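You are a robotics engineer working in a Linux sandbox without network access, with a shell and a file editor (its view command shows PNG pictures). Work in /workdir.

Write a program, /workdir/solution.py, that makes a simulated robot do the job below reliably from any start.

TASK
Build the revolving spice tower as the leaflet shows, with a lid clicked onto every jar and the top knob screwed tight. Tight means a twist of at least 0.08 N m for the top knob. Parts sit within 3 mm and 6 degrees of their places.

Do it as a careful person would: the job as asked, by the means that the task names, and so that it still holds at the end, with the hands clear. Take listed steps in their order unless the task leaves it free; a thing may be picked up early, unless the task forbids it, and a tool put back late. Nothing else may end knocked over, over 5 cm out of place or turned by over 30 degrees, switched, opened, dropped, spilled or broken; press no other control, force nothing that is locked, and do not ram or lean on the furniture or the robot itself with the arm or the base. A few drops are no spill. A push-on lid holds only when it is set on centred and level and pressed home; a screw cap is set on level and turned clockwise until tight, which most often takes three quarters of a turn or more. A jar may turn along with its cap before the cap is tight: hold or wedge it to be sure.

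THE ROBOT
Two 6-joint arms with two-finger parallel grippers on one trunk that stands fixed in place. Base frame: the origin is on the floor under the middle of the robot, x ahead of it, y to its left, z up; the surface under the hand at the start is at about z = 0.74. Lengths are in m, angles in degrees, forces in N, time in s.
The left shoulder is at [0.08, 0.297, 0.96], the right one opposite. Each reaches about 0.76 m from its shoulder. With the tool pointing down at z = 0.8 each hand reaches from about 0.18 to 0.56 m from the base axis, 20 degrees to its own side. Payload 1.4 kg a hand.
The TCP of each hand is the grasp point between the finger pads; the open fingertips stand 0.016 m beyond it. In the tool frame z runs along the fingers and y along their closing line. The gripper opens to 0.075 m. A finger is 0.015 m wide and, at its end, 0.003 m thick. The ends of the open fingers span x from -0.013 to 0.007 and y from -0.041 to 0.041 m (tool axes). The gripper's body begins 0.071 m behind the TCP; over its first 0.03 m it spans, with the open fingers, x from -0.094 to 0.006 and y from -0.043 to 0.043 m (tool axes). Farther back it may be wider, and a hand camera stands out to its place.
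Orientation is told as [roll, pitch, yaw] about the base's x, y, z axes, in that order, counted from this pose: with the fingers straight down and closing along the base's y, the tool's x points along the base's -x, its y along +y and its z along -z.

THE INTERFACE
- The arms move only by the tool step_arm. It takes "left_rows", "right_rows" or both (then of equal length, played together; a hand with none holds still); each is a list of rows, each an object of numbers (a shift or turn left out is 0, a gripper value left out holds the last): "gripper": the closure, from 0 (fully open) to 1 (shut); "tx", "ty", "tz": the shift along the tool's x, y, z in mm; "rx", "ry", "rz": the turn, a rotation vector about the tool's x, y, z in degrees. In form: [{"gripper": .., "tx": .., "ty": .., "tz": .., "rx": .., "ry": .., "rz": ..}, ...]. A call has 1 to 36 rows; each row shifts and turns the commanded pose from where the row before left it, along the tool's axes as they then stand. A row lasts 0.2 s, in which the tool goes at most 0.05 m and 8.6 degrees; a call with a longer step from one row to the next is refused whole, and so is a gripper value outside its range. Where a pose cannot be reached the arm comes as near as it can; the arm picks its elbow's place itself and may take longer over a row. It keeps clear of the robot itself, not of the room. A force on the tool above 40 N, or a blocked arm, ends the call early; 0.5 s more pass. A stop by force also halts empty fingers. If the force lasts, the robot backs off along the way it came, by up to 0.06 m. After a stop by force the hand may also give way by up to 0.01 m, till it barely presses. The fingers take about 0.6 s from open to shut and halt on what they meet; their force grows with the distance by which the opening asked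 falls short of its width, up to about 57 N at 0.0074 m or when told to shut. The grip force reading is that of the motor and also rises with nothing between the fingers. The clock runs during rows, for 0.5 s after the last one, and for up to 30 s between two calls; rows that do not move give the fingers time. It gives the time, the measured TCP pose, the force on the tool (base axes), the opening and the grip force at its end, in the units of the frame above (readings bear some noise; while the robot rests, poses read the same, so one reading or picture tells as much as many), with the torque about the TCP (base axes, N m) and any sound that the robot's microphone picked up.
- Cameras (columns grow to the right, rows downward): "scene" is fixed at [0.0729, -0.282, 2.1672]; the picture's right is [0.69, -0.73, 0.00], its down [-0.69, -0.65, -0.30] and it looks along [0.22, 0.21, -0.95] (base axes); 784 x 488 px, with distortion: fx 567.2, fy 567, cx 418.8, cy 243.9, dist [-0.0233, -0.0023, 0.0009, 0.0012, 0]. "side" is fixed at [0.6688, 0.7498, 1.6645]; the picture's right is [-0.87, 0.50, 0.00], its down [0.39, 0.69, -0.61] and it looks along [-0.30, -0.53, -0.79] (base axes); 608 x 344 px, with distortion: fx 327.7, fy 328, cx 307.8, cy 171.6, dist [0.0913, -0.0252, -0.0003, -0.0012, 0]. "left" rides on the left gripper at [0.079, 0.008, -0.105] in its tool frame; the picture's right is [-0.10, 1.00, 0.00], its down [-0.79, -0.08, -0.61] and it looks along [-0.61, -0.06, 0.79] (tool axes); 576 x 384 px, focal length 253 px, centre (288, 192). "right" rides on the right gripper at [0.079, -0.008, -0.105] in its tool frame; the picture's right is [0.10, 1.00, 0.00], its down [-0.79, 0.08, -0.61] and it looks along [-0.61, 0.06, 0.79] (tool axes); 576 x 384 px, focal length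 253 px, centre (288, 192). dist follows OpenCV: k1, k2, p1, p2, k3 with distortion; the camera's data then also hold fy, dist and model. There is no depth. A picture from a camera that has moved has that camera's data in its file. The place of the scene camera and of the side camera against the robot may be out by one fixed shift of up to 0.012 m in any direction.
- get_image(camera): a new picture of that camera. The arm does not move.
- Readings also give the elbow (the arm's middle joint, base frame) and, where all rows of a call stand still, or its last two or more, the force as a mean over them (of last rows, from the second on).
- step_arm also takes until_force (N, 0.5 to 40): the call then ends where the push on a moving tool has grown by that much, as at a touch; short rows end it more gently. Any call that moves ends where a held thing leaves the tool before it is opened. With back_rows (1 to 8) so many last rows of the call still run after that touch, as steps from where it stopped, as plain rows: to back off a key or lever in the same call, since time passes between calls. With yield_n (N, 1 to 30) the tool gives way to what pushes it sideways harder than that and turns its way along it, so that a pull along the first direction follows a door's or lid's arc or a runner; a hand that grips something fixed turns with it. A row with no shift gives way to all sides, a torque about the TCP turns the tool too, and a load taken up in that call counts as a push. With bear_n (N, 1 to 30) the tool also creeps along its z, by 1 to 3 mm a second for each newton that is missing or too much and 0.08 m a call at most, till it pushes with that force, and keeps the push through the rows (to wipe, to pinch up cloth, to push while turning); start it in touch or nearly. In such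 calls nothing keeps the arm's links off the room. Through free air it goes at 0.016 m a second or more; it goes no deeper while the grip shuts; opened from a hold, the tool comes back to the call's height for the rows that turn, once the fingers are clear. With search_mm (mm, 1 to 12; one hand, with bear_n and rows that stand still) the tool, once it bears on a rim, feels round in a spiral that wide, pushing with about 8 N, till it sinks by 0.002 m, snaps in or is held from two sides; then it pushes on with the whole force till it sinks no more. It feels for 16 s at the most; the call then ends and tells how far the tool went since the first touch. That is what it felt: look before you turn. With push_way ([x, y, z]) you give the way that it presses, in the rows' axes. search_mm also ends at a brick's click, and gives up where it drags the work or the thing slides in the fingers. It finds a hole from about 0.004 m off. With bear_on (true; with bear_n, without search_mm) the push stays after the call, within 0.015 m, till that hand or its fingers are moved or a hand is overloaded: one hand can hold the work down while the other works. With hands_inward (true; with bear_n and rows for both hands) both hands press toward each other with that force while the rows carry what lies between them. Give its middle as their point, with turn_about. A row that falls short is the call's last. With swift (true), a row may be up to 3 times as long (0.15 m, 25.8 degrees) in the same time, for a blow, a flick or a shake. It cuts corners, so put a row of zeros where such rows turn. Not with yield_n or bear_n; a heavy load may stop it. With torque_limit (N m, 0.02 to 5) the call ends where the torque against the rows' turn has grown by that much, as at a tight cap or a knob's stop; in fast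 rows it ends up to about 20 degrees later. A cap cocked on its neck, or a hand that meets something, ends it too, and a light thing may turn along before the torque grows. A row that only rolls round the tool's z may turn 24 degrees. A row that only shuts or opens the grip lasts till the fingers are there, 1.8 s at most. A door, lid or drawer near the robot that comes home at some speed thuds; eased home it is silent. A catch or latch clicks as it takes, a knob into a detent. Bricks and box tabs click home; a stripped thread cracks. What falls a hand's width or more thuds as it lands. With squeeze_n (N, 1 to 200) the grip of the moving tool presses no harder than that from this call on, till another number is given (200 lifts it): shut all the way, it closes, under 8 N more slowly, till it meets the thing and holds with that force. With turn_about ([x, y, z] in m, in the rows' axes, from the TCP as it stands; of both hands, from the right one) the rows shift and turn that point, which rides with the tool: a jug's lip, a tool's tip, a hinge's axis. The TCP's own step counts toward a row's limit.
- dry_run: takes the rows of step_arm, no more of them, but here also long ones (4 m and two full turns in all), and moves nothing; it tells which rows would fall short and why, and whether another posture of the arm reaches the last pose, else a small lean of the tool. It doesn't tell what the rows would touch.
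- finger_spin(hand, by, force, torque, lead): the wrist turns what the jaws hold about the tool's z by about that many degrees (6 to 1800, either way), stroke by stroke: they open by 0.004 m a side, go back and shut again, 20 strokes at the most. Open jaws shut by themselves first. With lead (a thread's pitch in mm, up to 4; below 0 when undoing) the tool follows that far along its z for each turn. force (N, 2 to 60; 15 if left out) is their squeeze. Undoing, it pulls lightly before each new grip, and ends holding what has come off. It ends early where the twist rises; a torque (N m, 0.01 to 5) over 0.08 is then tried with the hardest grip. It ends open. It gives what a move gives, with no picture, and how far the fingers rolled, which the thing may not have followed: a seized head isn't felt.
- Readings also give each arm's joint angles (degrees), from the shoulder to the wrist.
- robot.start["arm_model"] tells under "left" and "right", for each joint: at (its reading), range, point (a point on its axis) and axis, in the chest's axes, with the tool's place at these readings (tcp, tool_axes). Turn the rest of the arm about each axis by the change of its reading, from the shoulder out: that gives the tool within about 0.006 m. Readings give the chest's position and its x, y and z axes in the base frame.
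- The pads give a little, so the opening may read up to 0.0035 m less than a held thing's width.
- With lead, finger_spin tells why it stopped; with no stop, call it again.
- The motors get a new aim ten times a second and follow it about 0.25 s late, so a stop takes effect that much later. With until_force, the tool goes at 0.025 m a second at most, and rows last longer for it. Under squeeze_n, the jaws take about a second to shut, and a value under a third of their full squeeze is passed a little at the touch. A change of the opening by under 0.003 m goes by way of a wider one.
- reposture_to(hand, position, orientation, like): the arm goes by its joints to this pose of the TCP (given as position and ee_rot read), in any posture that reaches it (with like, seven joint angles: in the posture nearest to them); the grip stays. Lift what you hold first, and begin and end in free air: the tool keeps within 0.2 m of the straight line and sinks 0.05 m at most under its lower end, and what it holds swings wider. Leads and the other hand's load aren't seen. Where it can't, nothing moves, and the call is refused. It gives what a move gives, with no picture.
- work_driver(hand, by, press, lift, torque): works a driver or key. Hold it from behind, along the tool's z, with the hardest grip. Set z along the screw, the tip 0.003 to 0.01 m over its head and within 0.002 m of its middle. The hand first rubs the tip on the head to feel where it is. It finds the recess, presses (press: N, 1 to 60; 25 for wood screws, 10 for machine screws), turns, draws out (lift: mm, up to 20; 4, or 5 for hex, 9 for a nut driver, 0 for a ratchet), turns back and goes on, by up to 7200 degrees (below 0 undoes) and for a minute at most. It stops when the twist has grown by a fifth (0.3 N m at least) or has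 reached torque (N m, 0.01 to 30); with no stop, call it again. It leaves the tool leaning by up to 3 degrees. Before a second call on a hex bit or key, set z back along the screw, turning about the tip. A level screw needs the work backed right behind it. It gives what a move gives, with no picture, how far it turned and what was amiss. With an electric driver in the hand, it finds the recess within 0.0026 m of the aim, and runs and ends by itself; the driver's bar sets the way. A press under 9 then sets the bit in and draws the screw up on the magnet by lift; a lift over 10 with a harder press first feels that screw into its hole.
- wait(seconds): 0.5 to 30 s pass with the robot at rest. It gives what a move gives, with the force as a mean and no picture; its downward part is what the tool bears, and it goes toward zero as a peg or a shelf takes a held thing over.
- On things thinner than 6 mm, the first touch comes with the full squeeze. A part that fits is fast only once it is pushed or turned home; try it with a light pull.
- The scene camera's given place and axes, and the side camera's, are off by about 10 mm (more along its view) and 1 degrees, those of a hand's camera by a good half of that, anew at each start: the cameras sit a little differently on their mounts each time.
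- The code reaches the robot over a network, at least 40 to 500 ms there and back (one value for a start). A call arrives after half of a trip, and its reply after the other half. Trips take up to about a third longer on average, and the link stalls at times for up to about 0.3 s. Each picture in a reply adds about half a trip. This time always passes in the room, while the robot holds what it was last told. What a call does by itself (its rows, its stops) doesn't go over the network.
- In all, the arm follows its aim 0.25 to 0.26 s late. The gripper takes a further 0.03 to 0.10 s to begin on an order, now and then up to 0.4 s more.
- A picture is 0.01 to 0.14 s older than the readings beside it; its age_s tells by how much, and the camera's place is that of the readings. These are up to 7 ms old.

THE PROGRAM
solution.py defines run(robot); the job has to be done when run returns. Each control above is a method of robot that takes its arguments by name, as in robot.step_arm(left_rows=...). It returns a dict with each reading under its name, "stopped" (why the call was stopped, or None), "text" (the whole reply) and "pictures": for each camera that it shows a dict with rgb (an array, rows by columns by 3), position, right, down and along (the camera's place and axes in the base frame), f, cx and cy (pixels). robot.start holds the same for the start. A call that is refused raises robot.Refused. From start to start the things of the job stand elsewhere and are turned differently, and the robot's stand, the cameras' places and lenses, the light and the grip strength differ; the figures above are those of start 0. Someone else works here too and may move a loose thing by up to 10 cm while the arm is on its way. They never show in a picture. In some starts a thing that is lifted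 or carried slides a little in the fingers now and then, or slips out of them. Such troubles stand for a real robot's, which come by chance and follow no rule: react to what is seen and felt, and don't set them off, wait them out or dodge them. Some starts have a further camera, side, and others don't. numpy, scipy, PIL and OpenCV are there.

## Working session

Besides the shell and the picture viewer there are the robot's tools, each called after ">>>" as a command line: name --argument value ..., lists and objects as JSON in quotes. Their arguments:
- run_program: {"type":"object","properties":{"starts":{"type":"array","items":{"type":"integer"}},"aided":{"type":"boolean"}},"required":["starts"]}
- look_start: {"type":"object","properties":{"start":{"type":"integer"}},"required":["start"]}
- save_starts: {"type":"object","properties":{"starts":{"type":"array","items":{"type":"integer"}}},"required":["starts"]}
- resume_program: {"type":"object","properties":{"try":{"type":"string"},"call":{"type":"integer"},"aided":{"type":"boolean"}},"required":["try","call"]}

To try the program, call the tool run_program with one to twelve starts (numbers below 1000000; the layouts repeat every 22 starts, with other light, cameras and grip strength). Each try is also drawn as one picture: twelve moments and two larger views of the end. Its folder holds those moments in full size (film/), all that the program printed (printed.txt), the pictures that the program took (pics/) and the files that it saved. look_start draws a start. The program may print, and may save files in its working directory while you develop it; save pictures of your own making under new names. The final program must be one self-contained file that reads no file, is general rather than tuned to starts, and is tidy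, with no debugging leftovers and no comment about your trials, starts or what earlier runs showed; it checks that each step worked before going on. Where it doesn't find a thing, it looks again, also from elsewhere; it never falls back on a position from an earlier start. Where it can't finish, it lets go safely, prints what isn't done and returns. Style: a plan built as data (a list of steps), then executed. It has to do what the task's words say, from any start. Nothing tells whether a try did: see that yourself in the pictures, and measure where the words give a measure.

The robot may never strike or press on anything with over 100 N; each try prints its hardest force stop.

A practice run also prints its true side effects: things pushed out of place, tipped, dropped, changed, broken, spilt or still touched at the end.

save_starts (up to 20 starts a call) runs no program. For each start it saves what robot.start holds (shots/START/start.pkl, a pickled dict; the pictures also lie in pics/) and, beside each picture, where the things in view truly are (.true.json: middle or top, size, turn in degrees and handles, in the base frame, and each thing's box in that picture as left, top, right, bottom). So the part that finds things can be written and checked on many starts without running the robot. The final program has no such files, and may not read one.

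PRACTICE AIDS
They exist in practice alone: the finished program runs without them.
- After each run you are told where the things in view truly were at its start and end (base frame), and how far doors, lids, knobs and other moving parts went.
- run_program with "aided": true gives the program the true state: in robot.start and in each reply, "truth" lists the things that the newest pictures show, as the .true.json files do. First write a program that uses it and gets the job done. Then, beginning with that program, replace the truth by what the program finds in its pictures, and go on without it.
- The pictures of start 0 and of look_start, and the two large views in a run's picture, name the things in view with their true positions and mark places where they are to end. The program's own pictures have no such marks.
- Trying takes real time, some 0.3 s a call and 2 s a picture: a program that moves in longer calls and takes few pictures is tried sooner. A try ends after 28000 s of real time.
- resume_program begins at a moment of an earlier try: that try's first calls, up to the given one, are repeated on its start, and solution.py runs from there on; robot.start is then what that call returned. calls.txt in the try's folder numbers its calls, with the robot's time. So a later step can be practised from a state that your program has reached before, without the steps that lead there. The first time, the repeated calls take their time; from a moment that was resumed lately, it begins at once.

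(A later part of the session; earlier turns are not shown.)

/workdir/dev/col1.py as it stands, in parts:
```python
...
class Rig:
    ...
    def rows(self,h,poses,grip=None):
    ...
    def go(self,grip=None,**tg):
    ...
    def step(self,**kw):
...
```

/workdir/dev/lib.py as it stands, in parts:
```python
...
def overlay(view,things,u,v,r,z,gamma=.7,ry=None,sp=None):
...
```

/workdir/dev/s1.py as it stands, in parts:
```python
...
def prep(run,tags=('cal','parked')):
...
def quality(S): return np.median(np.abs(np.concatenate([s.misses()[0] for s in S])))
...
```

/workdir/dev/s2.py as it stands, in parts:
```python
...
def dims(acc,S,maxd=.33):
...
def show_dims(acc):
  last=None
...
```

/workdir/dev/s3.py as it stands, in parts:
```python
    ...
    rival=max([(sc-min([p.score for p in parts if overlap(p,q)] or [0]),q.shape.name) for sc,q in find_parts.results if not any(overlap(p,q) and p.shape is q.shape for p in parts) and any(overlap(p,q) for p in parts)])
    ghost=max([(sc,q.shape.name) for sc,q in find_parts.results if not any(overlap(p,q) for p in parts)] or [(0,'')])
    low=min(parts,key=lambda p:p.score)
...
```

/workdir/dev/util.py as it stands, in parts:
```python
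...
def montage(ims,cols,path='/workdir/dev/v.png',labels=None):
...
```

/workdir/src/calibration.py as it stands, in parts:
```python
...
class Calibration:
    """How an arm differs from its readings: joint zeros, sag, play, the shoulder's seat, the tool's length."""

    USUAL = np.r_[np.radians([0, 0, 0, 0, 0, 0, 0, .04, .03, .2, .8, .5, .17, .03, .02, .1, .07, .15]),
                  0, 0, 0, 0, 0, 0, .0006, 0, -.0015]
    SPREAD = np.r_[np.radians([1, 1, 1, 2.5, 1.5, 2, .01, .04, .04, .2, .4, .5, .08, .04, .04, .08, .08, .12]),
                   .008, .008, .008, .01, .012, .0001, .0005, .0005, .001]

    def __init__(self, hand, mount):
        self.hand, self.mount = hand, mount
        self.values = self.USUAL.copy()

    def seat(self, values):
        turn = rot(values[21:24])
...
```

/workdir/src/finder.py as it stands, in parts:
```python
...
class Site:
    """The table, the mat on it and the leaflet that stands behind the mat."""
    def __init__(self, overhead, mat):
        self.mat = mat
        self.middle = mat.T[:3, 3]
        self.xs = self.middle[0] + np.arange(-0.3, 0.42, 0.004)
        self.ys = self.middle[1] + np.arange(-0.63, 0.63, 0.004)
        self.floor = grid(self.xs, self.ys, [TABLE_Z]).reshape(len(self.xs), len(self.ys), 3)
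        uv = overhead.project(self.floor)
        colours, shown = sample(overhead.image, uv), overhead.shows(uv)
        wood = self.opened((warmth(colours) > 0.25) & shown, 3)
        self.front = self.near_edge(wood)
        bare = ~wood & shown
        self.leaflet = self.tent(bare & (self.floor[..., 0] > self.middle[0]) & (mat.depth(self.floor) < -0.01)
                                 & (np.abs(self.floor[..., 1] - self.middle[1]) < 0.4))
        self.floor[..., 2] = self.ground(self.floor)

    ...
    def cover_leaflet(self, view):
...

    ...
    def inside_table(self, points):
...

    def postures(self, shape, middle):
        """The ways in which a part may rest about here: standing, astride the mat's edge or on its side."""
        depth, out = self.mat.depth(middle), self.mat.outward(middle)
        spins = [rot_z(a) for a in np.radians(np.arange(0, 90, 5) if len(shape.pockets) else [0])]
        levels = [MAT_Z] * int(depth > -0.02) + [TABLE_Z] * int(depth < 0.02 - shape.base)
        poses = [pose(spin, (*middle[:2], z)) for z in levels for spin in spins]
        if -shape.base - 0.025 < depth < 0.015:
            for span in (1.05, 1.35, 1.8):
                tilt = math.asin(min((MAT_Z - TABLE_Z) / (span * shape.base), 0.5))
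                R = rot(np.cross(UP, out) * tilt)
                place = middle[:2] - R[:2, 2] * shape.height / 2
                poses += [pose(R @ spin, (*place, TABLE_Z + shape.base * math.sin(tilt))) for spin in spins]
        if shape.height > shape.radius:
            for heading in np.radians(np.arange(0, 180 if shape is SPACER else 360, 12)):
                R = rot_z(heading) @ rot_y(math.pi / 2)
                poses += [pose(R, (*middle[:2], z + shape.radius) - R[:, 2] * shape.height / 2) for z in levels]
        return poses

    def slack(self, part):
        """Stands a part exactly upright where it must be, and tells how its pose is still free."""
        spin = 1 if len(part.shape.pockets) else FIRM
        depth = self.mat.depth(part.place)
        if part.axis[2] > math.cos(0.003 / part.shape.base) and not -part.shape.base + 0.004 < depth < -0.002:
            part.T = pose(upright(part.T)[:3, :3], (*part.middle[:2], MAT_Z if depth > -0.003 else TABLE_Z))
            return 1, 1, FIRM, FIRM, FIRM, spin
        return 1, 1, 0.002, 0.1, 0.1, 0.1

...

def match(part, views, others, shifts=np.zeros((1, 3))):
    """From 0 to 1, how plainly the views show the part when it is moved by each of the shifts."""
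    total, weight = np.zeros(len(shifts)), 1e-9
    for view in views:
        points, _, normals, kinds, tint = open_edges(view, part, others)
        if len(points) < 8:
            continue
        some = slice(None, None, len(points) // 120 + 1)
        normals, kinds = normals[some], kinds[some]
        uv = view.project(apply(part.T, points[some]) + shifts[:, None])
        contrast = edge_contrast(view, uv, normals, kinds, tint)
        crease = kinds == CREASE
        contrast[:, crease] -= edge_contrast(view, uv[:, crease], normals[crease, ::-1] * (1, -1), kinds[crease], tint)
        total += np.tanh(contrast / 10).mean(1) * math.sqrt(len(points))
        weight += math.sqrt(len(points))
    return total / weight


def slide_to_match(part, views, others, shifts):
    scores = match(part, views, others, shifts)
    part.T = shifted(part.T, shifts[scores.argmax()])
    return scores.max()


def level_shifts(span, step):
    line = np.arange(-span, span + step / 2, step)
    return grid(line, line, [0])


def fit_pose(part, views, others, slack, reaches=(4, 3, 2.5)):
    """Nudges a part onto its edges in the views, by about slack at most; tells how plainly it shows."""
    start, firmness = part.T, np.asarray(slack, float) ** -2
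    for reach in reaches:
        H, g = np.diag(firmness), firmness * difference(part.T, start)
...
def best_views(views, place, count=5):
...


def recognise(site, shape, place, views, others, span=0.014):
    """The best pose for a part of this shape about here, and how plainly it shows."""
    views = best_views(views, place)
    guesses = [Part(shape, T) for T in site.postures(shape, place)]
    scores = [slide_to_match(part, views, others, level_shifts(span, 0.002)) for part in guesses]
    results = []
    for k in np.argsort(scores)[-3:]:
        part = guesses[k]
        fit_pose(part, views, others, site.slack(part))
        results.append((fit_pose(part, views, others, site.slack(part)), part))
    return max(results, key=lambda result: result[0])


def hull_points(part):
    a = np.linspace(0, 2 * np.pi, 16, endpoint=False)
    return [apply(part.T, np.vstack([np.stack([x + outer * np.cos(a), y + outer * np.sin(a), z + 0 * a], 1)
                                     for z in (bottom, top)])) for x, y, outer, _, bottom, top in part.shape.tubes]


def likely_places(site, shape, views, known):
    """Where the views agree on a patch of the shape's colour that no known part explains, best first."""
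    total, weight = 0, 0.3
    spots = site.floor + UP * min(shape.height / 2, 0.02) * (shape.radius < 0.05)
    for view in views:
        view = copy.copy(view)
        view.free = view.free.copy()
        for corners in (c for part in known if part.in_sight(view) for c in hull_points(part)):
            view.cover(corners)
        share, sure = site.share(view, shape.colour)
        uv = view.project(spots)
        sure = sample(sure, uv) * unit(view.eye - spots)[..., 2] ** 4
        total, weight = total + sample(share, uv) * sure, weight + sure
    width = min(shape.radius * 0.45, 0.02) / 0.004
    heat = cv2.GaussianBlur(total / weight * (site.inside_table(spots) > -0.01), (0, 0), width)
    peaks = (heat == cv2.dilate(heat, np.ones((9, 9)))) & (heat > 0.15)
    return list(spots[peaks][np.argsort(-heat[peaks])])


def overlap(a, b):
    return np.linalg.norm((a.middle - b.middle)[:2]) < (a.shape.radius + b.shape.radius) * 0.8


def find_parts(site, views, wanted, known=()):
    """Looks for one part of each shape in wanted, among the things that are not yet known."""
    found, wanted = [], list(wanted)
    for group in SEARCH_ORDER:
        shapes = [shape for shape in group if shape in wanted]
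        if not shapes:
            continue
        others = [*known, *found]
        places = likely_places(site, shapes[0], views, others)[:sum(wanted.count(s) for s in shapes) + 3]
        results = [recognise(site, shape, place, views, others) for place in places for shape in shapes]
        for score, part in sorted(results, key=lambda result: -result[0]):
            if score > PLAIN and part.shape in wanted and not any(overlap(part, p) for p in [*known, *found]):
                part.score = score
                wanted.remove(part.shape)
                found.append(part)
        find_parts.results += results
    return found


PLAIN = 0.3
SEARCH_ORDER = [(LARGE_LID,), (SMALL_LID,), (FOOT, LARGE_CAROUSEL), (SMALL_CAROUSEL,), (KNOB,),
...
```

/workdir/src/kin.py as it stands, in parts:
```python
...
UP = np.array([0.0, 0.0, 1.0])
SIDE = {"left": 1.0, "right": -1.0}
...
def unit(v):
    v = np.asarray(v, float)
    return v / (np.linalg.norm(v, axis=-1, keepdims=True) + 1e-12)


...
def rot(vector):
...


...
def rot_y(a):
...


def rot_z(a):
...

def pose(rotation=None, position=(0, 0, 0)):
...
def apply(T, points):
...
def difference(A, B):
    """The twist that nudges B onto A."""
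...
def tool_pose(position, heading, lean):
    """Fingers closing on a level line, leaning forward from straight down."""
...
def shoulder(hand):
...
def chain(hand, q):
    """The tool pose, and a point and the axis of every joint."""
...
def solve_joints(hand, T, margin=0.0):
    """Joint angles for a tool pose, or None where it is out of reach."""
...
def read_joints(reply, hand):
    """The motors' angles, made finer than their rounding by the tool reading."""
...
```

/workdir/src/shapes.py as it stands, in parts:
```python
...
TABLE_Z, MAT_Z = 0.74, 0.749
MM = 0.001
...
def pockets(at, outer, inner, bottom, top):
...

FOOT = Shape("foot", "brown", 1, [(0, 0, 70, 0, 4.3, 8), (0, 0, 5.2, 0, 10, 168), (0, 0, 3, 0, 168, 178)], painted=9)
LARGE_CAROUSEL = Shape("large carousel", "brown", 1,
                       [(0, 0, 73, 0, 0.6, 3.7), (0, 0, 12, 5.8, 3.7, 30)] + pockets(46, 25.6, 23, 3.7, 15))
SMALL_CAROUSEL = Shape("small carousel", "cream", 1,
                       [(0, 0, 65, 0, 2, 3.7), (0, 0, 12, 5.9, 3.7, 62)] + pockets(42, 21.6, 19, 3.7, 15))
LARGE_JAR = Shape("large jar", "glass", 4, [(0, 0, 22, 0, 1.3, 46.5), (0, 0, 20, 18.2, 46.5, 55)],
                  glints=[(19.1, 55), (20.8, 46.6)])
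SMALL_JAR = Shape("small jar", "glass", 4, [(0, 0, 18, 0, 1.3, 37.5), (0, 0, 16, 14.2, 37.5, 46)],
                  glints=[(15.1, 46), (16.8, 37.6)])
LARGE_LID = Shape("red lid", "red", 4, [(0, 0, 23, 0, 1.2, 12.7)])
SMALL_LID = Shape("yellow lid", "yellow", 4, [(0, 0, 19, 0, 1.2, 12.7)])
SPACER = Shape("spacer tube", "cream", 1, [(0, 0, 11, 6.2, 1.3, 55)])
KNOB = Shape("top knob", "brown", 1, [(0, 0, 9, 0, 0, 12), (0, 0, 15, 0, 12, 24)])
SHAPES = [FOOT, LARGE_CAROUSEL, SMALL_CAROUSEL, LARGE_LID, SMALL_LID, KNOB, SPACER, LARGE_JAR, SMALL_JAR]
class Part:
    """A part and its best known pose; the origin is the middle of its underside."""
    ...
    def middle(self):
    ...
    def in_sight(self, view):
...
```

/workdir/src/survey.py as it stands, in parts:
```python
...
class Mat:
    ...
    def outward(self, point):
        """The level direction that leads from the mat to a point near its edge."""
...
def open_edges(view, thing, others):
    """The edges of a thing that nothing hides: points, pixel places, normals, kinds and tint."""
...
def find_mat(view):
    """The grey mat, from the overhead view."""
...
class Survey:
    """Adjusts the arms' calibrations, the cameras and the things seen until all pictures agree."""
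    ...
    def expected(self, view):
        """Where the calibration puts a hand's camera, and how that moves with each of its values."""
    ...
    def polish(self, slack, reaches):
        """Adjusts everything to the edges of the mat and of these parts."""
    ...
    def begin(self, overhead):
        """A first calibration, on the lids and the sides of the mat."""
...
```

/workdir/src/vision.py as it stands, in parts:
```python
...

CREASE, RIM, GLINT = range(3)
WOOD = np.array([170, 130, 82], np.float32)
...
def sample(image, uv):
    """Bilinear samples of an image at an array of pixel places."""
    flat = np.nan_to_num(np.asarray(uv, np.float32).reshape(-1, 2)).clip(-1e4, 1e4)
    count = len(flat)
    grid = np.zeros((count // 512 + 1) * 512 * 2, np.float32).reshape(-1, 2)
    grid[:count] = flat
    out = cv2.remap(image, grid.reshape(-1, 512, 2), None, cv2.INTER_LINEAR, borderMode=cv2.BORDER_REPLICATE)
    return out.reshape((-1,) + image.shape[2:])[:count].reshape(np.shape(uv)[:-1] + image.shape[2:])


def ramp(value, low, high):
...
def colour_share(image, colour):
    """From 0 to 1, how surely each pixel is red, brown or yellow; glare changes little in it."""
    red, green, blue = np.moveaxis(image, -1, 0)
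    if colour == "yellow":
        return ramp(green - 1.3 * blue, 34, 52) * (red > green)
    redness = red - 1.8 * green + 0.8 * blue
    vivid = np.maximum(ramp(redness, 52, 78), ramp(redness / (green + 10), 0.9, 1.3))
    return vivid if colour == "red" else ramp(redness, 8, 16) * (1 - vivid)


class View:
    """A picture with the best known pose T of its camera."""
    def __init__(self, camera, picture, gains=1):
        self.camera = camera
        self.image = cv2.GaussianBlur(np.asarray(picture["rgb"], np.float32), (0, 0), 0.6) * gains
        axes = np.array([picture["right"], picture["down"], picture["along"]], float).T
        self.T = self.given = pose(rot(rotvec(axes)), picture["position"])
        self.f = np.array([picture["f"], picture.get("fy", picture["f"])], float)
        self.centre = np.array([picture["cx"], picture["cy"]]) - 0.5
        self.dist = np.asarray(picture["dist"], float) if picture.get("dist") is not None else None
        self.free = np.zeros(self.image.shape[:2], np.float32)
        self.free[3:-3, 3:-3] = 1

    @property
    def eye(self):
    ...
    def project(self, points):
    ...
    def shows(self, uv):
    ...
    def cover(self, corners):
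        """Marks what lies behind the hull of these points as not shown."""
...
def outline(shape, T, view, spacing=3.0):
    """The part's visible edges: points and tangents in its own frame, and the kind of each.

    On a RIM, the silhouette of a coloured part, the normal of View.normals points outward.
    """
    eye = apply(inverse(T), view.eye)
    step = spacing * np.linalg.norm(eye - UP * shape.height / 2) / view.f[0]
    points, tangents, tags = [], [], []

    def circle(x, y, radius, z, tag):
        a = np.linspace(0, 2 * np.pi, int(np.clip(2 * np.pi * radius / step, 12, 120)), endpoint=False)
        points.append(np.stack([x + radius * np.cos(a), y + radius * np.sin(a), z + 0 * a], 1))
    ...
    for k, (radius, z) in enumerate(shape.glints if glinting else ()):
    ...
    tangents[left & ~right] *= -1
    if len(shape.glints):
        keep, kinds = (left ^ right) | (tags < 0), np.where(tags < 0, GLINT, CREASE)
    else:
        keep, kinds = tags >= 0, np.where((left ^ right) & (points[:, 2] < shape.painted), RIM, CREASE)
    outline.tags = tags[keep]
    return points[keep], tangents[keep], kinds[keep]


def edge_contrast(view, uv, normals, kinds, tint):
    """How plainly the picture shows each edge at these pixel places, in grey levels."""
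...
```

```bash
cd /workdir && python3 - <<'E'
p='/workdir/src/vision.py';s=open(p).read()
s=s.replace("CREASE, RIM, GLINT = range(3)","GLINT, CREASE, RIM, PALE_RIM = range(4)")
a=s.index("    if len(shape.glints):\n        keep, kinds");b=s.index("    outline.tags")
s=s[:a]+'''    kinds = np.select([tags < 0, left == right, points[:, 2] < shape.painted], [GLINT, CREASE, RIM], PALE_RIM)
    keep = (kinds != CREASE) | (len(shape.glints) == 0)
'''+s[b:]
s=s.replace("On a RIM, the silhouette of a coloured part, the normal of View.normals points outward.","On the silhouette (RIM, or PALE_RIM where the part has no telling colour) View.normals point outward.")
s=s.replace("ramp(redness, 8, 16) * (1 - vivid)","ramp(redness / np.minimum(green + 20, 100), 0.08, 0.16) * (1 - vivid)")
s=s.replace("ramp(redness / (green + 10), 0.9, 1.3)","ramp(redness / (green + 15), 0.9, 1.3)")
open(p,'w').write(s)
p='/workdir/src/shapes.py';s=open(p).read()
s=s.replace("pockets(42, 21.6, 19, 3.7, 15))","pockets(42, 21.6, 19, 3.7, 15), painted=0)").replace("(20.8, 46.6)])","(20.8, 46.6)], painted=0)").replace("(16.8, 37.6)])","(16.8, 37.6)], painted=0)").replace("1.3, 55)])","1.3, 55)], painted=0)").replace("(0, 0, 15, 0, 12, 24)])","(0, 0, 16, 0, 12, 25)], painted=0)")
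open(p,'w').write(s)
p='/workdir/src/finder.py';s=open(p).read()
a=s.index("    def postures");b=s.index("    def slack")
s=s[:a]+'''    def postures(self, shape, middle):
        """Groups of poses in which a part may rest about here: standing, astride the mat's edge, on its side."""
        depth = self.mat.depth(middle)
        spins = [rot_z(a) for a in np.radians(np.arange(0, 90, 6) if len(shape.pockets) else [0])]
        levels = [MAT_Z] * int(depth > -0.025) + [TABLE_Z] * int(depth < 0.025 - shape.base)
        standing = [pose(spin, (*middle[:2], z)) for z in levels for spin in spins]
        if -shape.base - 0.03 < depth < 0.015:
            for span in (1.05, 1.35, 1.8):
                tilt = math.asin(min((MAT_Z - TABLE_Z) / (span * shape.base), 0.5))
                R = rot(np.cross(UP, self.mat.outward(middle)) * tilt)
                place = (*middle[:2] - R[:2, 2] * shape.height / 2, TABLE_Z + shape.base * math.sin(tilt))
                standing += [pose(R @ spin, place) for spin in spins]
        yield standing
        if shape.radius < shape.height < 0.1:
            turns = [rot_z(a) @ rot_y(math.pi / 2) for a in np.radians(np.arange(0, 360, 15))]
            yield [pose(R, (*middle[:2], z + shape.radius) - R[:, 2] * shape.height / 2) for z in levels for R in turns]

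'''+s[b:]
a=s.index("def match(");b=s.index("def slide_to_match")
s=s[:a]+'''def match(part, views, others, shifts=np.zeros((1, 3))):
    """From 0 to 1, how plainly the views show the part when it is moved by each of the shifts.

    Where a view has a map of patches, the part must also fill its patch and end where that ends.
    """
    edged, edges, filled, fills = np.zeros(len(shifts)), 1e-9, 0, 0
    for view in views:
        points, _, normals, kinds, tint = open_edges(view, part, others)
        if len(points) < 8:
            continue
        weight, some = math.sqrt(len(points)), slice(None, None, len(points) // 90 + 1)
        points, normals, kinds = points[some], np.float32(normals[some]), kinds[some]
        uv = view.project(apply(part.T, points))
        if len(shifts) > 1:
            moved = np.stack([view.project(apply(part.T, points) + MM * e) - uv for e in np.eye(3)])
            uv = uv + np.tensordot(shifts / MM, moved, 1)
        uv = np.float32(uv).reshape(len(shifts), -1, 2)
        contrast = edge_contrast(view, uv, normals, kinds, tint)
        plain = (kinds == CREASE) | (kinds == PALE_RIM)
        along = normals[plain, ::-1] * np.float32([1, -1])
        contrast[:, plain] -= edge_contrast(view, uv[:, plain], along, kinds[plain], tint)
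        light = sample(view.image, uv[len(uv) // 2]).mean()
        edged += np.tanh(contrast / (1 + 0.07 * light)).mean(1) * weight
        edges += weight
        rim = (kinds >= RIM) & (points[:, 2] < 0.1)
        if view.patches is not None and rim.any():
            inner, outer = (sample(view.patches, uv[:, rim] + k * normals[rim]) for k in (-2, 3))
            filled += (inner - outer).mean(1) * weight
            fills += (np.abs(inner) + np.abs(outer)).mean(1) * weight
    return edged / edges if np.ndim(fills) == 0 else (edged / edges + filled / (fills + 1)) / 2


'''+s[b:]
a=s.index("def recognise(");b=s.index("def hull_points")
s=s[:a]+'''def recognise(site, shapes, place, views, others):
    """Parts of these shapes in their best poses about here, each with how plainly it shows."""
    views, results = best_views(views, place), []
    for groups in zip(*(site.postures(shape, place) for shape in shapes)):
        for shape, poses in zip(shapes, groups):
            guesses = [Part(shape, T) for T in poses]
            scores = [slide_to_match(part, views, others, level_shifts(0.02, 0.0025)) for part in guesses]
            for k in np.argsort(scores)[-3:]:
                fit_pose(guesses[k], views, others, site.slack(guesses[k]))
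                results.append((fit_pose(guesses[k], views, others, site.slack(guesses[k])), guesses[k]))
        if results and max(score for score, _ in results) > CERTAIN:
            break
    return results


'''+s[b:]
a=s.index("def likely_places(");b=s.index("def overlap")
s=s[:a]+'''def with_patches(site, view, colour, known):
    """The view with a map: 1 on this colour where no known part explains it, -1 off it, 0 where unsure."""
    masked, view = copy.copy(view), copy.copy(view)
    masked.free = view.free.copy()
    for corners in (c for part in known if part.in_sight(view) for c in hull_points(part)):
        masked.cover(corners)
    share, sure = site.share(masked, colour)
    view.patches = np.float32((2 * share - 1) * sure)
    return view


def likely_places(site, shape, views):
    """Where the views agree on a patch of about the shape's size, best first."""
    total, weight = 0, 0.3
    spots = site.floor + UP * min(shape.height / 2, 0.02) * (shape.radius < 0.05)
    for view in views:
        patch = sample(view.patches, view.project(spots)) * unit(view.eye - spots)[..., 2] ** 4
        total, weight = total + np.maximum(patch, 0), weight + np.abs(patch)
    disc = cv2.getStructuringElement(cv2.MORPH_ELLIPSE, (2 * int(shape.radius / 0.004) + 1,) * 2)
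    heat = cv2.filter2D(total / weight * (site.inside_table(spots) > -0.01), -1, disc / disc.sum())
    heat = cv2.GaussianBlur(heat, (0, 0), 1)
    peaks = (heat == cv2.dilate(heat, disc, iterations=2)) & (heat > (0.15 if shape.radius < 0.05 else 0.4))
    return list(spots[peaks][np.argsort(-heat[peaks])])


'''+s[b:]
s=s.replace('''        places = likely_places(site, shapes[0], views, others)[:sum(wanted.count(s) for s in shapes) + 3]
        results = [recognise(site, shape, place, views, others) for place in places for shape in shapes]
''','''        marked = [with_patches(site, view, shapes[0].colour, others) for view in views]
        places = likely_places(site, shapes[0], marked)[:sum(wanted.count(s) for s in shapes) + 3]
        results = [result for place in places for result in recognise(site, shapes, place, marked, others)]
''').replace("PLAIN = 0.3","PLAIN, CERTAIN = 0.4, 0.8")
open(p,'w').write(s)
p='/workdir/src/vision.py';s=open(p).read()
s=s.replace("        self.free[3:-3, 3:-3] = 1\n","        self.free[3:-3, 3:-3] = 1\n        self.patches = None\n")
s=s.replace('''    flat = np.nan_to_num(np.asarray(uv, np.float32).reshape(-1, 2)).clip(-1e4, 1e4)
    count = len(flat)
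    grid = np.zeros((count // 512 + 1) * 512 * 2, np.float32).reshape(-1, 2)
    grid[:count] = flat
    out = cv2.remap(image, grid.reshape(-1, 512, 2), None, cv2.INTER_LINEAR, borderMode=cv2.BORDER_REPLICATE)''','''    count = np.size(uv) // 2
    places = np.zeros(((count // 256 + 1) * 256, 2), np.float32)
    places[:count] = np.reshape(uv, (-1, 2))
    out = cv2.remap(image, places.clip(-1e4, 1e4).reshape(-1, 256, 2), None, cv2.INTER_LINEAR,
                    borderMode=cv2.BORDER_REPLICATE)''')
open(p,'w').write(s)
p='/workdir/src/kin.py';s=open(p).read()
s=s.replace("    return v / (np.linalg.norm(v, axis=-1, keepdims=True) + 1e-12)","    return v / (np.sqrt((v * v).sum(-1, keepdims=True)) + 1e-12)")
open(p,'w').write(s)
E
cd dev; cat > s3.sh <<'E'
export OMP_NUM_THREADS=1 OPENBLAS_NUM_THREADS=1
python3 s3.py 22 23 24 26 27 28 > /tmp/a.txt 2>&1 &  python3 s3.py 29 30 32 33 34 35 >/tmp/b.txt 2>&1; wait; cat /tmp/a.txt /tmp/b.txt | sed 's/spice //g;s/\.0,/,/g'
E
bash s3.sh
```

```text
start22 21 q0.27 low 0.74 large jar rival -0.23 foot ghost 0.60 spacer tube [] 28
start23 21 q0.30 low 0.67 small jar rival -0.11 spacer tube ghost 0.64 small jar [] 33
start24 21 q0.36 low 0.75 small jar rival -0.25 foot ghost 0.62 small jar [] 31
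start26 21 q0.29 low 0.69 small jar rival -0.13 spacer tube ghost 0.78 spacer tube [] 29
start27 21 q0.31 low 0.83 large jar rival -0.24 foot ghost 0.75 small jar [] 30
start28 21 q0.32 low 0.78 small jar rival -0.18 spacer tube ghost 0.70 large jar [('small jar', 91, [0, -1, -1.0], 4)] 28

foot: [0 n2743 -0.3 0.6 e0.20] [1 n1367 0.1 -0.1 e0.12] [11 n104 1.7 -1.7 e0.36] [14 n1115 0.5 0.0 e0.21]
top knob: [10 n381 -0.1 1.0 e0.36] [11 n189 0.1 0.8 e0.38]
start29 21 q0.31 low 0.65 large jar rival -0.17 small jar ghost 0.60 spacer tube [] 27
start30 21 q0.28 low 0.80 large jar rival -0.04 large jar ghost 0.83 spacer tube [('spacer tube', 0, [624, 391, -28.0], 112)] 29
start32 21 q0.28 low 0.80 large jar rival -0.26 foot ghost 0.64 spacer tube [] 25
start33 21 q0.30 low 0.77 large jar rival -0.25 small jar ghost 0.67 small jar [] 35
start34 21 q0.29 low 0.76 small jar rival -0.16 large jar ghost 0.82 large jar [] 22
start35 21 q0.31 low 0.71 large jar rival -0.08 small jar ghost 0.68 spacer tube [] 29

foot: [0 n3102 -0.3 0.5 e0.21] [1 n1519 0.1 0.0 e0.12] [11 n122 0.2 -3.7 e0.50] [14 n1318 0.6 0.0 e0.23]
top knob: [10 n405 -0.2 1.0 e0.38] [11 n192 0.0 0.5 e0.41]
```

```bash
cd /workdir && sed -i 's/np.zeros(len(shifts)), 1e-9, 0, 0/np.zeros(len(shifts)), 1.0, 0, 0/; s/filled \/ (fills + 1))/filled \/ (fills + 8))/; s/PLAIN, CERTAIN = 0.4, 0.8/PLAIN, CERTAIN = 0.45, 0.72/' src/finder.py && cd dev && sed -i "s/ghost=max(\[(sc,q.shape.name)/ghost=max([(sc,q.shape.name+str((q.middle-site.middle).round(2)))/; s/^show_dims.*//" s3.py && bash s3.sh
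```

```text
start22 21 q0.27 low 0.65 large jar rival -0.23 small jar ghost 0.53 spacer tube[0.42 0.53 0.  ] [] 32
start23 21 q0.30 low 0.59 small jar rival -0.00 spacer tube ghost 0.54 small jar[-0.2  -0.24  0.01] [('small jar', 91, [33, 123, 5.0], -91)] 28
start24 21 q0.36 low 0.68 small jar rival -0.23 large jar ghost 0.57 small jar[0.42 0.53 0.01] [] 29
start26 21 q0.30 low 0.60 small jar rival -0.12 spacer tube ghost 0.61 spacer tube[0.42 0.53 0.  ] [] 28
start27 21 q0.30 low 0.77 large jar rival -0.25 foot ghost 0.65 small jar[0.43 0.53 0.01] [] 24
start28 21 q0.32 low 0.65 small jar rival -0.15 spacer tube ghost 0.60 large jar[0.43 0.53 0.01] [('small jar', 91, [-0, -1, -2.0], -6)] 27
start29 21 q0.31 low 0.58 large jar rival -0.16 small jar ghost 0.55 spacer tube[ 0.42  0.54 -0.  ] [] 29
start30 21 q0.28 low 0.73 large jar rival -0.28 foot ghost 0.62 spacer tube[ 0.44  0.54 -0.01] [] 25
start32 21 q0.28 low 0.74 large jar rival -0.27 foot ghost 0.59 spacer tube[0.42 0.53 0.  ] [] 24
start33 21 q0.30 low 0.69 large jar rival -0.22 small jar ghost 0.58 small jar[0.42 0.53 0.01] [] 28
start34 21 q0.29 low 0.65 small jar rival -0.15 large jar ghost 0.67 large jar[0.42 0.53 0.01] [] 28
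start35 21 q0.31 low 0.66 large jar rival -0.08 small jar ghost 0.63 spacer tube[ 0.42  0.53 -0.  ] [] 28
```

```bash
cd /workdir && sed -i 's/np.arange(-0.3, 0.42, 0.004)/np.arange(-0.3, 0.37, 0.004)/' src/finder.py && cd dev && cat > t4.py <<'E'
import os;os.environ['MODS']='kin shapes vision calibration survey finder'
from s2 import *
ims=[];acc={}
for s in (9,1,6,3):
    d,views,cals=prep(f'004_start{s}',None)
    main=[v for v in views if v.tag in('cal','parked')];sc=[v for v in views if v.camera=='scene'][0]
    mat=find_mat(sc);sv=Survey(main,cals,mat);sv.begin(sc);site=Site(sc,mat)
    for v in main: site.cover_leaflet(v)
    parts=find_parts(site,main,[s for s in SHAPES for _ in range(s.count)]);slack={p:site.slack(p) for p in parts};sv.polish(slack,(4,3))
    for v in views:
        if v not in main: v.T=sv.expected(v)[0]
    sv.views=views=[v for v in views if v is sc or abs(v.drive/STIFFNESS).max()<.025];S=sv.polish(slack,(4,3,2.5));dims(acc,S);print(len(parts),quality(S))
    for h,c in cals.items(): print(np.degrees(c.values[6:18]).round(2),(c.values[24:]*1e3).round(1),(np.std([difference(v.T,sv.expected(v)[0]) for v in views if v.camera==h],0)*1e3).round(1))
    p=[p for p in parts if p.shape is KNOB][0]
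    for v in sorted([v for v in views if v.shows(v.project(p.middle[None]))[0]],key=lambda v:np.linalg.norm(v.eye-p.middle)*(1+4*unit(v.eye-p.middle)[2]**4))[:3]:
        r=.03*v.f[0]/np.linalg.norm(v.eye-p.middle)*1.2;ims.append(overlay(v,[(KNOB,p.T)],*v.project(p.middle),r,130/r))
show_dims(acc);montage(ims,6)
E
python3 t4.py
```

```text
20 0.3216577346361053
[0.   0.05 0.02 0.2  0.91 0.44 0.12 0.06 0.02 0.09 0.09 0.13] [ 0.9 -0.1 -1.2] [0.3 0.3 0.2 1.  1.2 1.6]
[-0.    0.04  0.02  0.11  0.66  0.3   0.19  0.03  0.02  0.05  0.05  0.12] [ 0.5 -0.2 -1. ] [0.4 0.4 0.2 0.7 1.6 2.1]
21 0.3276820812869641
[0.   0.06 0.04 0.17 0.73 0.38 0.16 0.04 0.02 0.08 0.07 0.12] [ 0.4 -0.1 -1.4] [0.2 0.4 0.3 0.8 1.5 2. ]
[0.   0.04 0.02 0.19 0.84 0.29 0.12 0.03 0.02 0.11 0.08 0.11] [ 0.6  0.2 -2.1] [0.3 0.3 0.2 0.9 0.9 1.5]
21 0.3101643790976465
[0.   0.06 0.01 0.23 0.75 0.47 0.11 0.03 0.02 0.08 0.07 0.15] [ 1.1  0.1 -1. ] [0.3 0.5 0.3 0.9 1.3 1.8]
[-0.    0.05 -0.01  0.18  0.86  0.4   0.14  0.03  0.02  0.11  0.08  0.13] [ 0.5  0.1 -1. ] [0.3 0.3 0.2 1.  1.  1.6]
20 0.351509386736135
[0.   0.05 0.01 0.27 0.81 0.37 0.18 0.06 0.02 0.1  0.08 0.12] [ 0.9  0.  -0.8] [0.3 0.3 0.2 0.9 1.5 1.1]
[ 0.    0.05 -0.01  0.15  0.9   0.5   0.18  0.03  0.02  0.1   0.08  0.15] [ 0.3 -0.1 -1.4] [0.2 0.2 0.2 0.7 1.2 1. ]

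foot: [0 n1148 -0.1 0.1 e0.18] [1 n468 -0.1 -0.9 e0.22] [10 n58 -0.2 -0.1 e0.54] [14 n703 0.6 0.0 e0.40] [20 n70 -0.0 -0.2 e0.38] [21 n45 -0.1 -0.7 e1.04]
large carousel: [0 n699 0.1 -0.4 e0.27] [1 n393 0.1 0.0 e0.16] [10 n173 0.1 -0.3 e0.25] [11 n83 -0.1 0.3 e0.24] [12 n88 0.1 0.1 e0.12] [14 n79 -0.0 0.0 e0.47] [20 n1452 0.2 0.5 0.0 e0.29] [21 n709 0.1 0.5 0.2 e0.26] [22 n1360 -0.5 -0.8 0.1 e0.25] [23 n679 -0.5 0.4 0.1 e0.20] [24 n114 -0.0 0.0 0.2 e0.50]
large jar: [-2 n752 -0.1 -0.4 e0.27] [-1 n1337 -0.0 -0.1 e0.18] [1 n866 0.1 0.2 e0.20] [4 n614 0.1 0.0 e0.23] [10 n51 0.2 -0.1 e0.12]
red lid: [0 n1214 0.2 -0.3 e0.18] [1 n546 -0.2 -0.3 e0.28] [4 n66 -0.0 0.0 e0.27]
small carousel: [0 n306 0.1 -0.6 e0.23] [1 n157 0.1 0.8 e0.25] [10 n115 -0.1 -0.5 e0.34] [11 n65 0.3 0.3 e0.39] [12 n58 0.1 -0.3 e0.17] [14 n123 0.2 0.0 e0.27] [20 n732 0.2 0.4 0.2 e0.23] [21 n327 0.1 0.1 0.1 e0.33] [22 n658 -0.4 -1.0 0.2 e0.25] [23 n309 -0.2 -0.5 0.2 e0.29] [24 n52 -0.0 -0.0 0.1 e0.37]
small jar: [-2 n397 -0.1 -0.4 e0.20] [-1 n635 -0.1 -0.1 e0.16] [1 n537 0.1 0.3 e0.21] [4 n386 0.0 0.0 e0.19] [10 n76 0.0 -0.1 e0.14] [12 n48 1.2 0.0 e0.10]
spacer tube: [0 n119 -0.0 0.0 e0.12] [1 n81 0.1 -0.4 e0.21] [2 n65 -0.0 -1.2 e0.14] [4 n114 0.1 0.0 e0.15]
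top knob: [10 n261 -0.1 0.7 e0.50] [11 n131 0.5 2.3 e0.49]
yellow lid: [0 n446 0.1 -0.3 e0.16] [1 n206 0.0 0.0 e0.24] [4 n42 -0.1 0.0 e0.27]
```

View /workdir/dev/v.png

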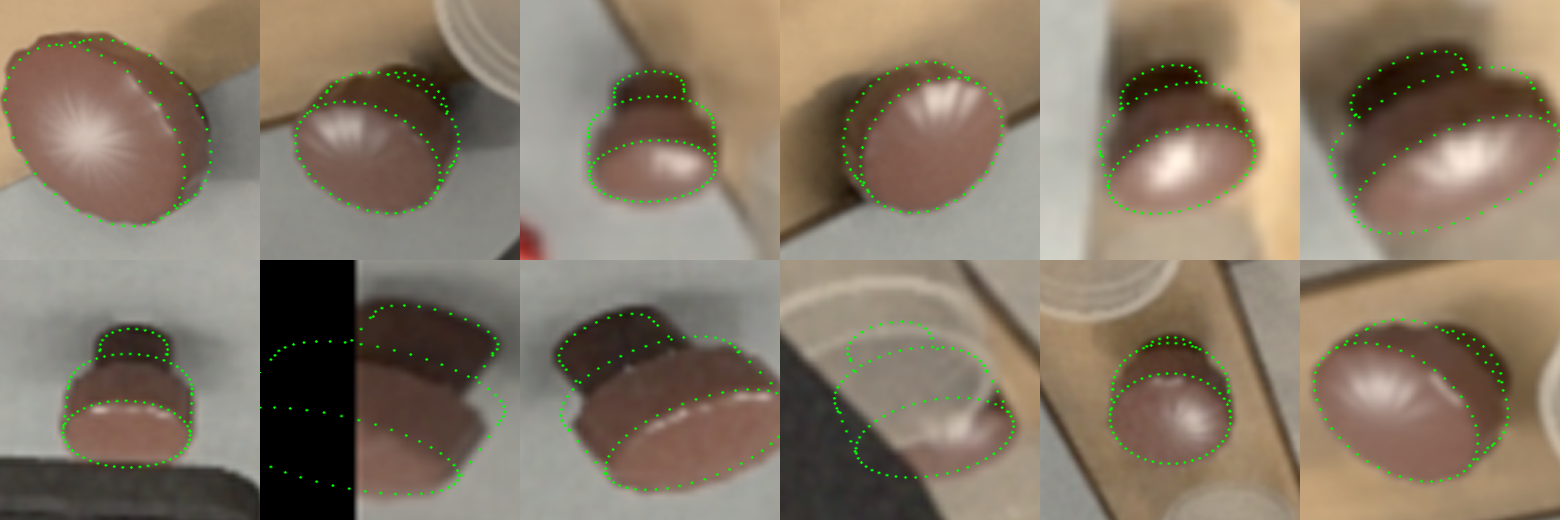

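```bash
cd /workdir && python3 - <<'E'
p='/workdir/src/shapes.py';s=open(p).read()
s=s.replace("[(0, 0, 9, 0, 0, 12), (0, 0, 16, 0, 12, 25)]","[(0, 0, 10, 0, 0, 14), (0, 0, 16, 0, 14, 25.6)]").replace("(0, 0, 5.2, 0, 10, 168)","(0, 0, 5.5, 0, 10, 168)").replace("pockets(46, 25.6, 23, 3.7, 15)","pockets(46, 25.7, 22.7, 3.8, 15)").replace("pockets(42, 21.6, 19, 3.7, 15)","pockets(42, 21.7, 18.7, 3.7, 15)").replace("1.2, 12.7","1.1, 12.5")
open(p,'w').write(s)
p='/workdir/src/calibration.py';s=open(p).read()
s=s.replace("0, .04, .03, .2, .8, .5, .17, .03, .02, .1, .07, .15","0, .05, .015, .19, .81, .38, .15, .04, .02, .09, .08, .13").replace(".0006, 0, -.0015",".0006, 0, -.0012")
s=s.replace(".01, .04, .04, .2, .4, .5, .08, .04, .04, .08, .08, .12",".01, .02, .02, .1, .2, .3, .05, .03, .03, .05, .05, .08")
open(p,'w').write(s)
E
cat > dev/exp3.py <<'E'
def run(robot):
    g=Rig(robot); rad=np.radians; np.set_printoptions(precision=2,suppress=True,linewidth=200)
    for h in SIDE:
        p=np.array(robot.start[h+'_position'])+[0,0,.02]
        r=robot.reposture_to(hand=h,position=p.tolist(),orientation=[0,0,0]);g.cmd[h]=tool_pose(p,0,0)
        print(r['t'],r['stopped'],np.degrees(solve_joints(h,g.cmd[h])-read_joints(r,h)))
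    print(r['text'][:200])
    D=rad([.28,.8,-.63,.5,.44,.33])
    V={'none':[0,0],'a':[a*(-1)**k for k,a in enumerate(np.linspace(3,.8,10))]+[0],'b':[a*(-1)**k for k,a in enumerate(np.linspace(1.5,.7,6)) for _ in (0,1)]+[0],
       'c':[a*(-1)**k for k,a in enumerate(np.linspace(2,1,8))]+[0],'d':[a*(-1)**k for k,a in enumerate(np.linspace(2.2,.8,16))]+[0]}
    for r,lean in((.55,35),(.3,15)):
        B={h:tool_pose(shoulder(h)+[r*math.cos(rad(80)),s*r*math.sin(rad(80)),0.0],s*rad(80),rad(lean)) for h,s in SIDE.items()}
        g.go(**B); q={h:solve_joints(h,B[h]) for h in SIDE}
        lag=lambda h:np.degrees(q[h]-read_joints(g.last,h))
        for name,w in V.items():
            L=[]
            for sgn in (1,-1):
                g.step(**{h+'_rows':g.rows(h,[chain(h,q[h]+D*a)[0] for a in [4*sgn]*3+[2*sgn,0,0]+w]) for h in SIDE});L.append(np.r_[lag('left'),lag('right')])
            print(name,'half',(L[0]-L[1])/2,'mid',(L[0]+L[1])/2)
E
cat src/kin.py dev/col1.py dev/exp3.py > solution.py
```

```text
(no output)
```

>>> run_program --starts '[22,23]'

```text
start 22: the program ran to its end; ended at 96 s after 24 calls; force stops 0; side effects: none; picture: runs/006_start22/film.png
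truly, at the start (base frame, m): spice tower foot middle [0.49, 0.09, 0.838], turned -90.0 degrees; large carousel middle [0.521, 0.269, 0.764], turned -2.0 degrees; large spice jar middle [0.281, 0.16, 0.767], turned -78.0 degrees; large spice jar middle [0.367, 0.369, 0.776], turned -16.0 degrees; large spice jar middle [0.276, 0.244, 0.767], turned -97.0 degrees; large spice jar middle [0.555, 0.519, 0.767], turned 14.0 degrees; small carousel middle [0.528, -0.095, 0.78], turned -90.0 degrees; small spice jar middle [0.5, -0.197, 0.772], turned 18.0 degrees; small spice jar middle [0.418, -0.106, 0.772], turned 117.0 degrees; small spice jar middle [0.334, -0.088, 0.772], turned 115.0 degrees; small spice jar middle [0.712, -0.176, 0.763], turned 163.0 degrees; spacer tube middle [0.279, 0.082, 0.75], turned 89.0 degrees; large spice jar lid middle [0.366, 0.567, 0.746], turned -6.0 degrees; large spice jar lid middle [0.714, 0.42, 0.746], turned 68.0 degrees; large spice jar lid middle [0.28, 0.431, 0.746], turned -116.0 degrees; large spice jar lid middle [0.482, 0.387, 0.755], turned 102.0 degrees
truly, at the end (base frame, m): spice tower foot middle [0.49, 0.09, 0.838], turned -90.0 degrees; large carousel middle [0.521, 0.269, 0.764], turned -2.0 degrees; large spice jar middle [0.281, 0.16, 0.767], turned -78.0 degrees; large spice jar middle [0.367, 0.369, 0.776], turned -16.0 degrees; large spice jar middle [0.276, 0.244, 0.767], turned -97.0 degrees; large spice jar middle [0.555, 0.519, 0.767], turned 14.0 degrees; small carousel middle [0.528, -0.095, 0.78], turned -90.0 degrees; small spice jar middle [0.5, -0.197, 0.772], turned 18.0 degrees; small spice jar middle [0.418, -0.106, 0.772], turned 117.0 degrees; small spice jar middle [0.334, -0.088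, 0.772], turned 115.0 degrees; small spice jar middle [0.712, -0.176, 0.763], turned 163.0 degrees; spacer tube middle [0.279, 0.082, 0.75], turned 89.0 degrees; large spice jar lid middle [0.366, 0.567, 0.746], turned -6.0 degrees; large spice jar lid middle [0.714, 0.42, 0.746], turned 68.0 degrees; large spice jar lid middle [0.28, 0.431, 0.746], turned -116.0 degrees; large spice jar lid middle [0.482, 0.387, 0.755], turned 102.0 degrees
1.1 None [-0.25  0.16 -0.63  0.44 -0.32 -0.36]
2.2 None [ 0.15  0.43 -0.59  0.32  0.29  0.54]
t: 2.2
left_position: [0.2089, 0.5135, 0.9913]
left_ee_rot: [0.2, 0.3, 0.1]
left_force: [-0.4, -1.5, -1.2]
left_moment: [0.05, 0.02, 0.03]
left_finger_gap: 0.0749
left_finger_force: 0.0
left_joint ang
none half [-0.28 -1.35  0.91 -0.64 -0.26 -0.2  -0.33 -1.02  0.59 -0.5  -0.26 -0.4 ] mid [-0.09  0.14 -0.41  0.12 -0.15  0.11  0.06 -0.08  0.09 -0.05  0.05  0.11]
a half [ 0.05  0.05 -0.1  -0.15 -0.05 -0.01 -0.06  0.07  0.16 -0.1   0.1  -0.  ] mid [-0.12  0.06 -0.48  0.24 -0.06 -0.   -0.06 -0.04 -0.25  0.28 -0.1  -0.  ]
b half [-0.1  -0.1  -0.09 -0.03 -0.   -0.01  0.03  0.06  0.06  0.1   0.1  -0.05] mid [-0.08 -0.21 -0.51  0.42  0.09 -0.    0.04 -0.16 -0.34  0.19  0.1   0.06]
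c half [-0.07 -0.28 -0.13  0.26 -0.01  0.05 -0.03 -0.06  0.16 -0.13  0.06  0.04] mid [ 0.02  0.01 -0.85  0.42 -0.01  0.05 -0.01 -0.12 -0.43  0.32  0.06  0.05]
d half [ 0.   -0.08 -0.01 -0.17 -0.05  0.01  0.   -0.14  0.06 -0.1   0.09  0.  ] mid [-0.03  0.12 -1.    0.51 -0.04  0.   -0.    0.05 -0.65  0.18  0.    0.1 ]
none half [-0.23 -0.55  0.49 -0.3  -0.28 -0.36 -0.36 -0.69  0.76 -0.45 -0.35 -0.4 ] mid [-0.11  0.06 -0.27  0.11 -0.2  -0.05 -0.06 -0.07 -0.29  0.06 -0.05 -0.1 ]
a half [-0.01 -0.   -0.05  0.   -0.04 -0.05 -0.06 -0.01  0.05 -0.04  0.01  0.05] mid [ 0.01 -0.14 -0.25  0.03  0.04  0.05 -0.02 -0.07 -0.11  0.15 -0.12 -0.04]
b half [-0.03  0.03 -0.07 -0.04 -0.05 -0.04 -0.05  0.08 -0.11  0.21 -0.1  -0.09] mid [ 0.05 -0.04 -0.29 -0.02 -0.04 -0.05  0.06 -0.06 -0.22  0.03 -0.1  -0.01]
c half [ 0.   -0.01  0.05  0.01  0.04  0.06 -0.11  0.03 -0.07  0.   -0.04 -0.  ] mid [-0.08 -0.05 -0.2  -0.11  0.04  0.05  0.01 -0.12 -0.09  0.01 -0.06  0.  ]
d half [ 0.04  0.01  0.03  0.12  0.05  0.06 -0.05  0.   -0.04  0.   -0.01  0.01] mid [ 0.04 -0.07 -0.19 -0.13 -0.04  0.06  0.06 -0.15  0.   -0.11 -0.01  0.01]

start 23: the program ran to its end; ended at 89 s after 24 calls; force stops 0; side effects: none; picture: runs/006_start23/film.png
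truly, at the start (base frame, m): spice tower foot middle [0.49, 0.09, 0.838], turned -90.0 degrees; large carousel middle [0.523, 0.302, 0.764], turned 84.0 degrees; large spice jar middle [0.258, 0.217, 0.761], turned 96.0 degrees; large spice jar middle [0.327, 0.073, 0.776], turned 114.0 degrees; large spice jar middle [0.283, 0.491, 0.767], turned 131.0 degrees; large spice jar middle [0.287, 0.367, 0.767], turned -94.0 degrees; small carousel middle [0.528, -0.095, 0.78], turned -90.0 degrees; small spice jar middle [0.521, -0.199, 0.772], turned 57.0 degrees; small spice jar middle [0.309, -0.333, 0.763], turned 14.0 degrees; small spice jar middle [0.259, -0.145, 0.758], turned 88.0 degrees; small spice jar middle [0.292, -0.022, 0.763], turned -62.0 degrees; spacer tube middle [0.278, -0.21, 0.767], turned -85.0 degrees; large spice jar lid middle [0.458, 0.538, 0.746], turned 98.0 degrees; large spice jar lid middle [0.627, 0.466, 0.751], turned 59.0 degrees; large spice jar lid middle [0.71, 0.363, 0.746], turned 159.0 degrees; large spice jar lid middle [0.361, 0.526, 0.746], turned -67.0 degrees
truly, at the end (base frame, m): spice tower foot middle [0.49, 0.09, 0.838], turned -90.0 degrees; large carousel middle [0.523, 0.302, 0.764], turned 84.0 degrees; large spice jar middle [0.258, 0.217, 0.761], turned 96.0 degrees; large spice jar middle [0.327, 0.073, 0.776], turned 114.0 degrees; large spice jar middle [0.283, 0.491, 0.767], turned 131.0 degrees; large spice jar middle [0.287, 0.367, 0.767], turned -94.0 degrees; small carousel middle [0.528, -0.095, 0.78], turned -90.0 degrees; small spice jar middle [0.521, -0.199, 0.772], turned 57.0 degrees; small spice jar middle [0.309, -0.333, 0.763], turned 14.0 degrees; small spice jar middle [0.259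, -0.145, 0.758], turned 88.0 degrees; small spice jar middle [0.292, -0.022, 0.763], turned -62.0 degrees; spacer tube middle [0.278, -0.21, 0.767], turned -85.0 degrees; large spice jar lid middle [0.458, 0.538, 0.746], turned 98.0 degrees; large spice jar lid middle [0.627, 0.466, 0.751], turned 59.0 degrees; large spice jar lid middle [0.71, 0.363, 0.746], turned 159.0 degrees; large spice jar lid middle [0.361, 0.526, 0.746], turned -67.0 degrees
0.9 None [ 0.02  0.27 -0.45  0.28  0.09  0.02]
1.8 None [-0.03  0.66 -0.94  0.69 -0.2   0.12]
t: 1.8
left_position: [0.3208, 0.2884, 0.9938]
left_ee_rot: [-0.1, -0.1, 0.0]
left_force: [-1.9, -0.2, -1.8]
left_moment: [0.03, -0.03, 0.03]
left_finger_gap: 0.075
left_finger_force: 0.1
left_joint a
none half [-0.34 -1.28  0.86 -0.65 -0.41 -0.2  -0.4  -1.34  1.15 -0.91 -0.6  -0.4 ] mid [-0.04 -0.07 -0.14  0.02 -0.2  -0.1   0.11 -0.23 -0.24  0.17 -0.01  0.1 ]
a half [-0.01  0.11 -0.87  0.38  0.06  0.   -0.   -0.28  0.05 -0.11  0.05  0.1 ] mid [-0.18  0.01 -0.39  0.02 -0.06 -0.   -0.06  0.12 -0.55  0.26 -0.06  0.1 ]
b half [-0.05 -0.01 -0.02  0.09 -0.    0.   -0.03 -0.19  0.15 -0.01  0.04  0.  ] mid [-0.16 -0.1  -0.49  0.18 -0.19 -0.1  -0.04  0.   -0.33  0.1   0.05  0.1 ]
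c half [-0.04 -0.11 -0.29  0.17  0.01  0.05 -0.01 -0.31  0.24 -0.1   0.   -0.11] mid [ 0.   -0.21 -0.41  0.42  0.01  0.06 -0.01  0.05 -1.02  0.77 -0.    0.1 ]
d half [ 0.01 -0.03  0.12 -0.01  0.05  0.05 -0.01 -0.19  0.44 -0.22 -0.05 -0.1 ] mid [ 0.03  0.3  -0.54  0.19 -0.06  0.05 -0.09 -0.4  -0.23  0.2  -0.05  0.1 ]
none half [-0.39 -0.54  0.52 -0.35 -0.41 -0.2  -0.35 -0.31  0.31 -0.19 -0.45 -0.5 ] mid [-0.2   0.25 -0.45 -0.02 -0.2  -0.29  0.26  0.01 -0.25 -0.08  0.05  0.2 ]
a half [-0.08  0.15 -0.25 -0.    0.08  0.01 -0.08  0.05  0.01  0.15 -0.02 -0.05] mid [-0.21 -0.19  0.02 -0.01 -0.1  -0.2   0.01 -0.14 -0.36  0.17 -0.    0.14]
b half [-0.07 -0.05  0.04 -0.15 -0.03 -0.    0.03 -0.01  0.04 -0.06 -0.04  0.1 ] mid [-0.05 -0.08 -0.13 -0.03 -0.15 -0.1   0.04 -0.1  -0.51  0.17 -0.05  0.01]
c half [-0.07  0.04 -0.13 -0.03 -0.07 -0.   -0.02  0.09  0.1  -0.05 -0.11 -0.1 ] mid [-0.19 -0.12 -0.1   0.06 -0.15 -0.11 -0.05 -0.16 -0.04 -0.05 -0.    0.11]
d half [-0.02 -0.06  0.08  0.09  0.01  0.05 -0.06  0.    0.08  0.08 -0.05  0.11] mid [-0.04 -0.03 -0.16 -0.1   0.02  0.05  0.15 -0.06 -0.14 -0.19  0.05  0.21]
```

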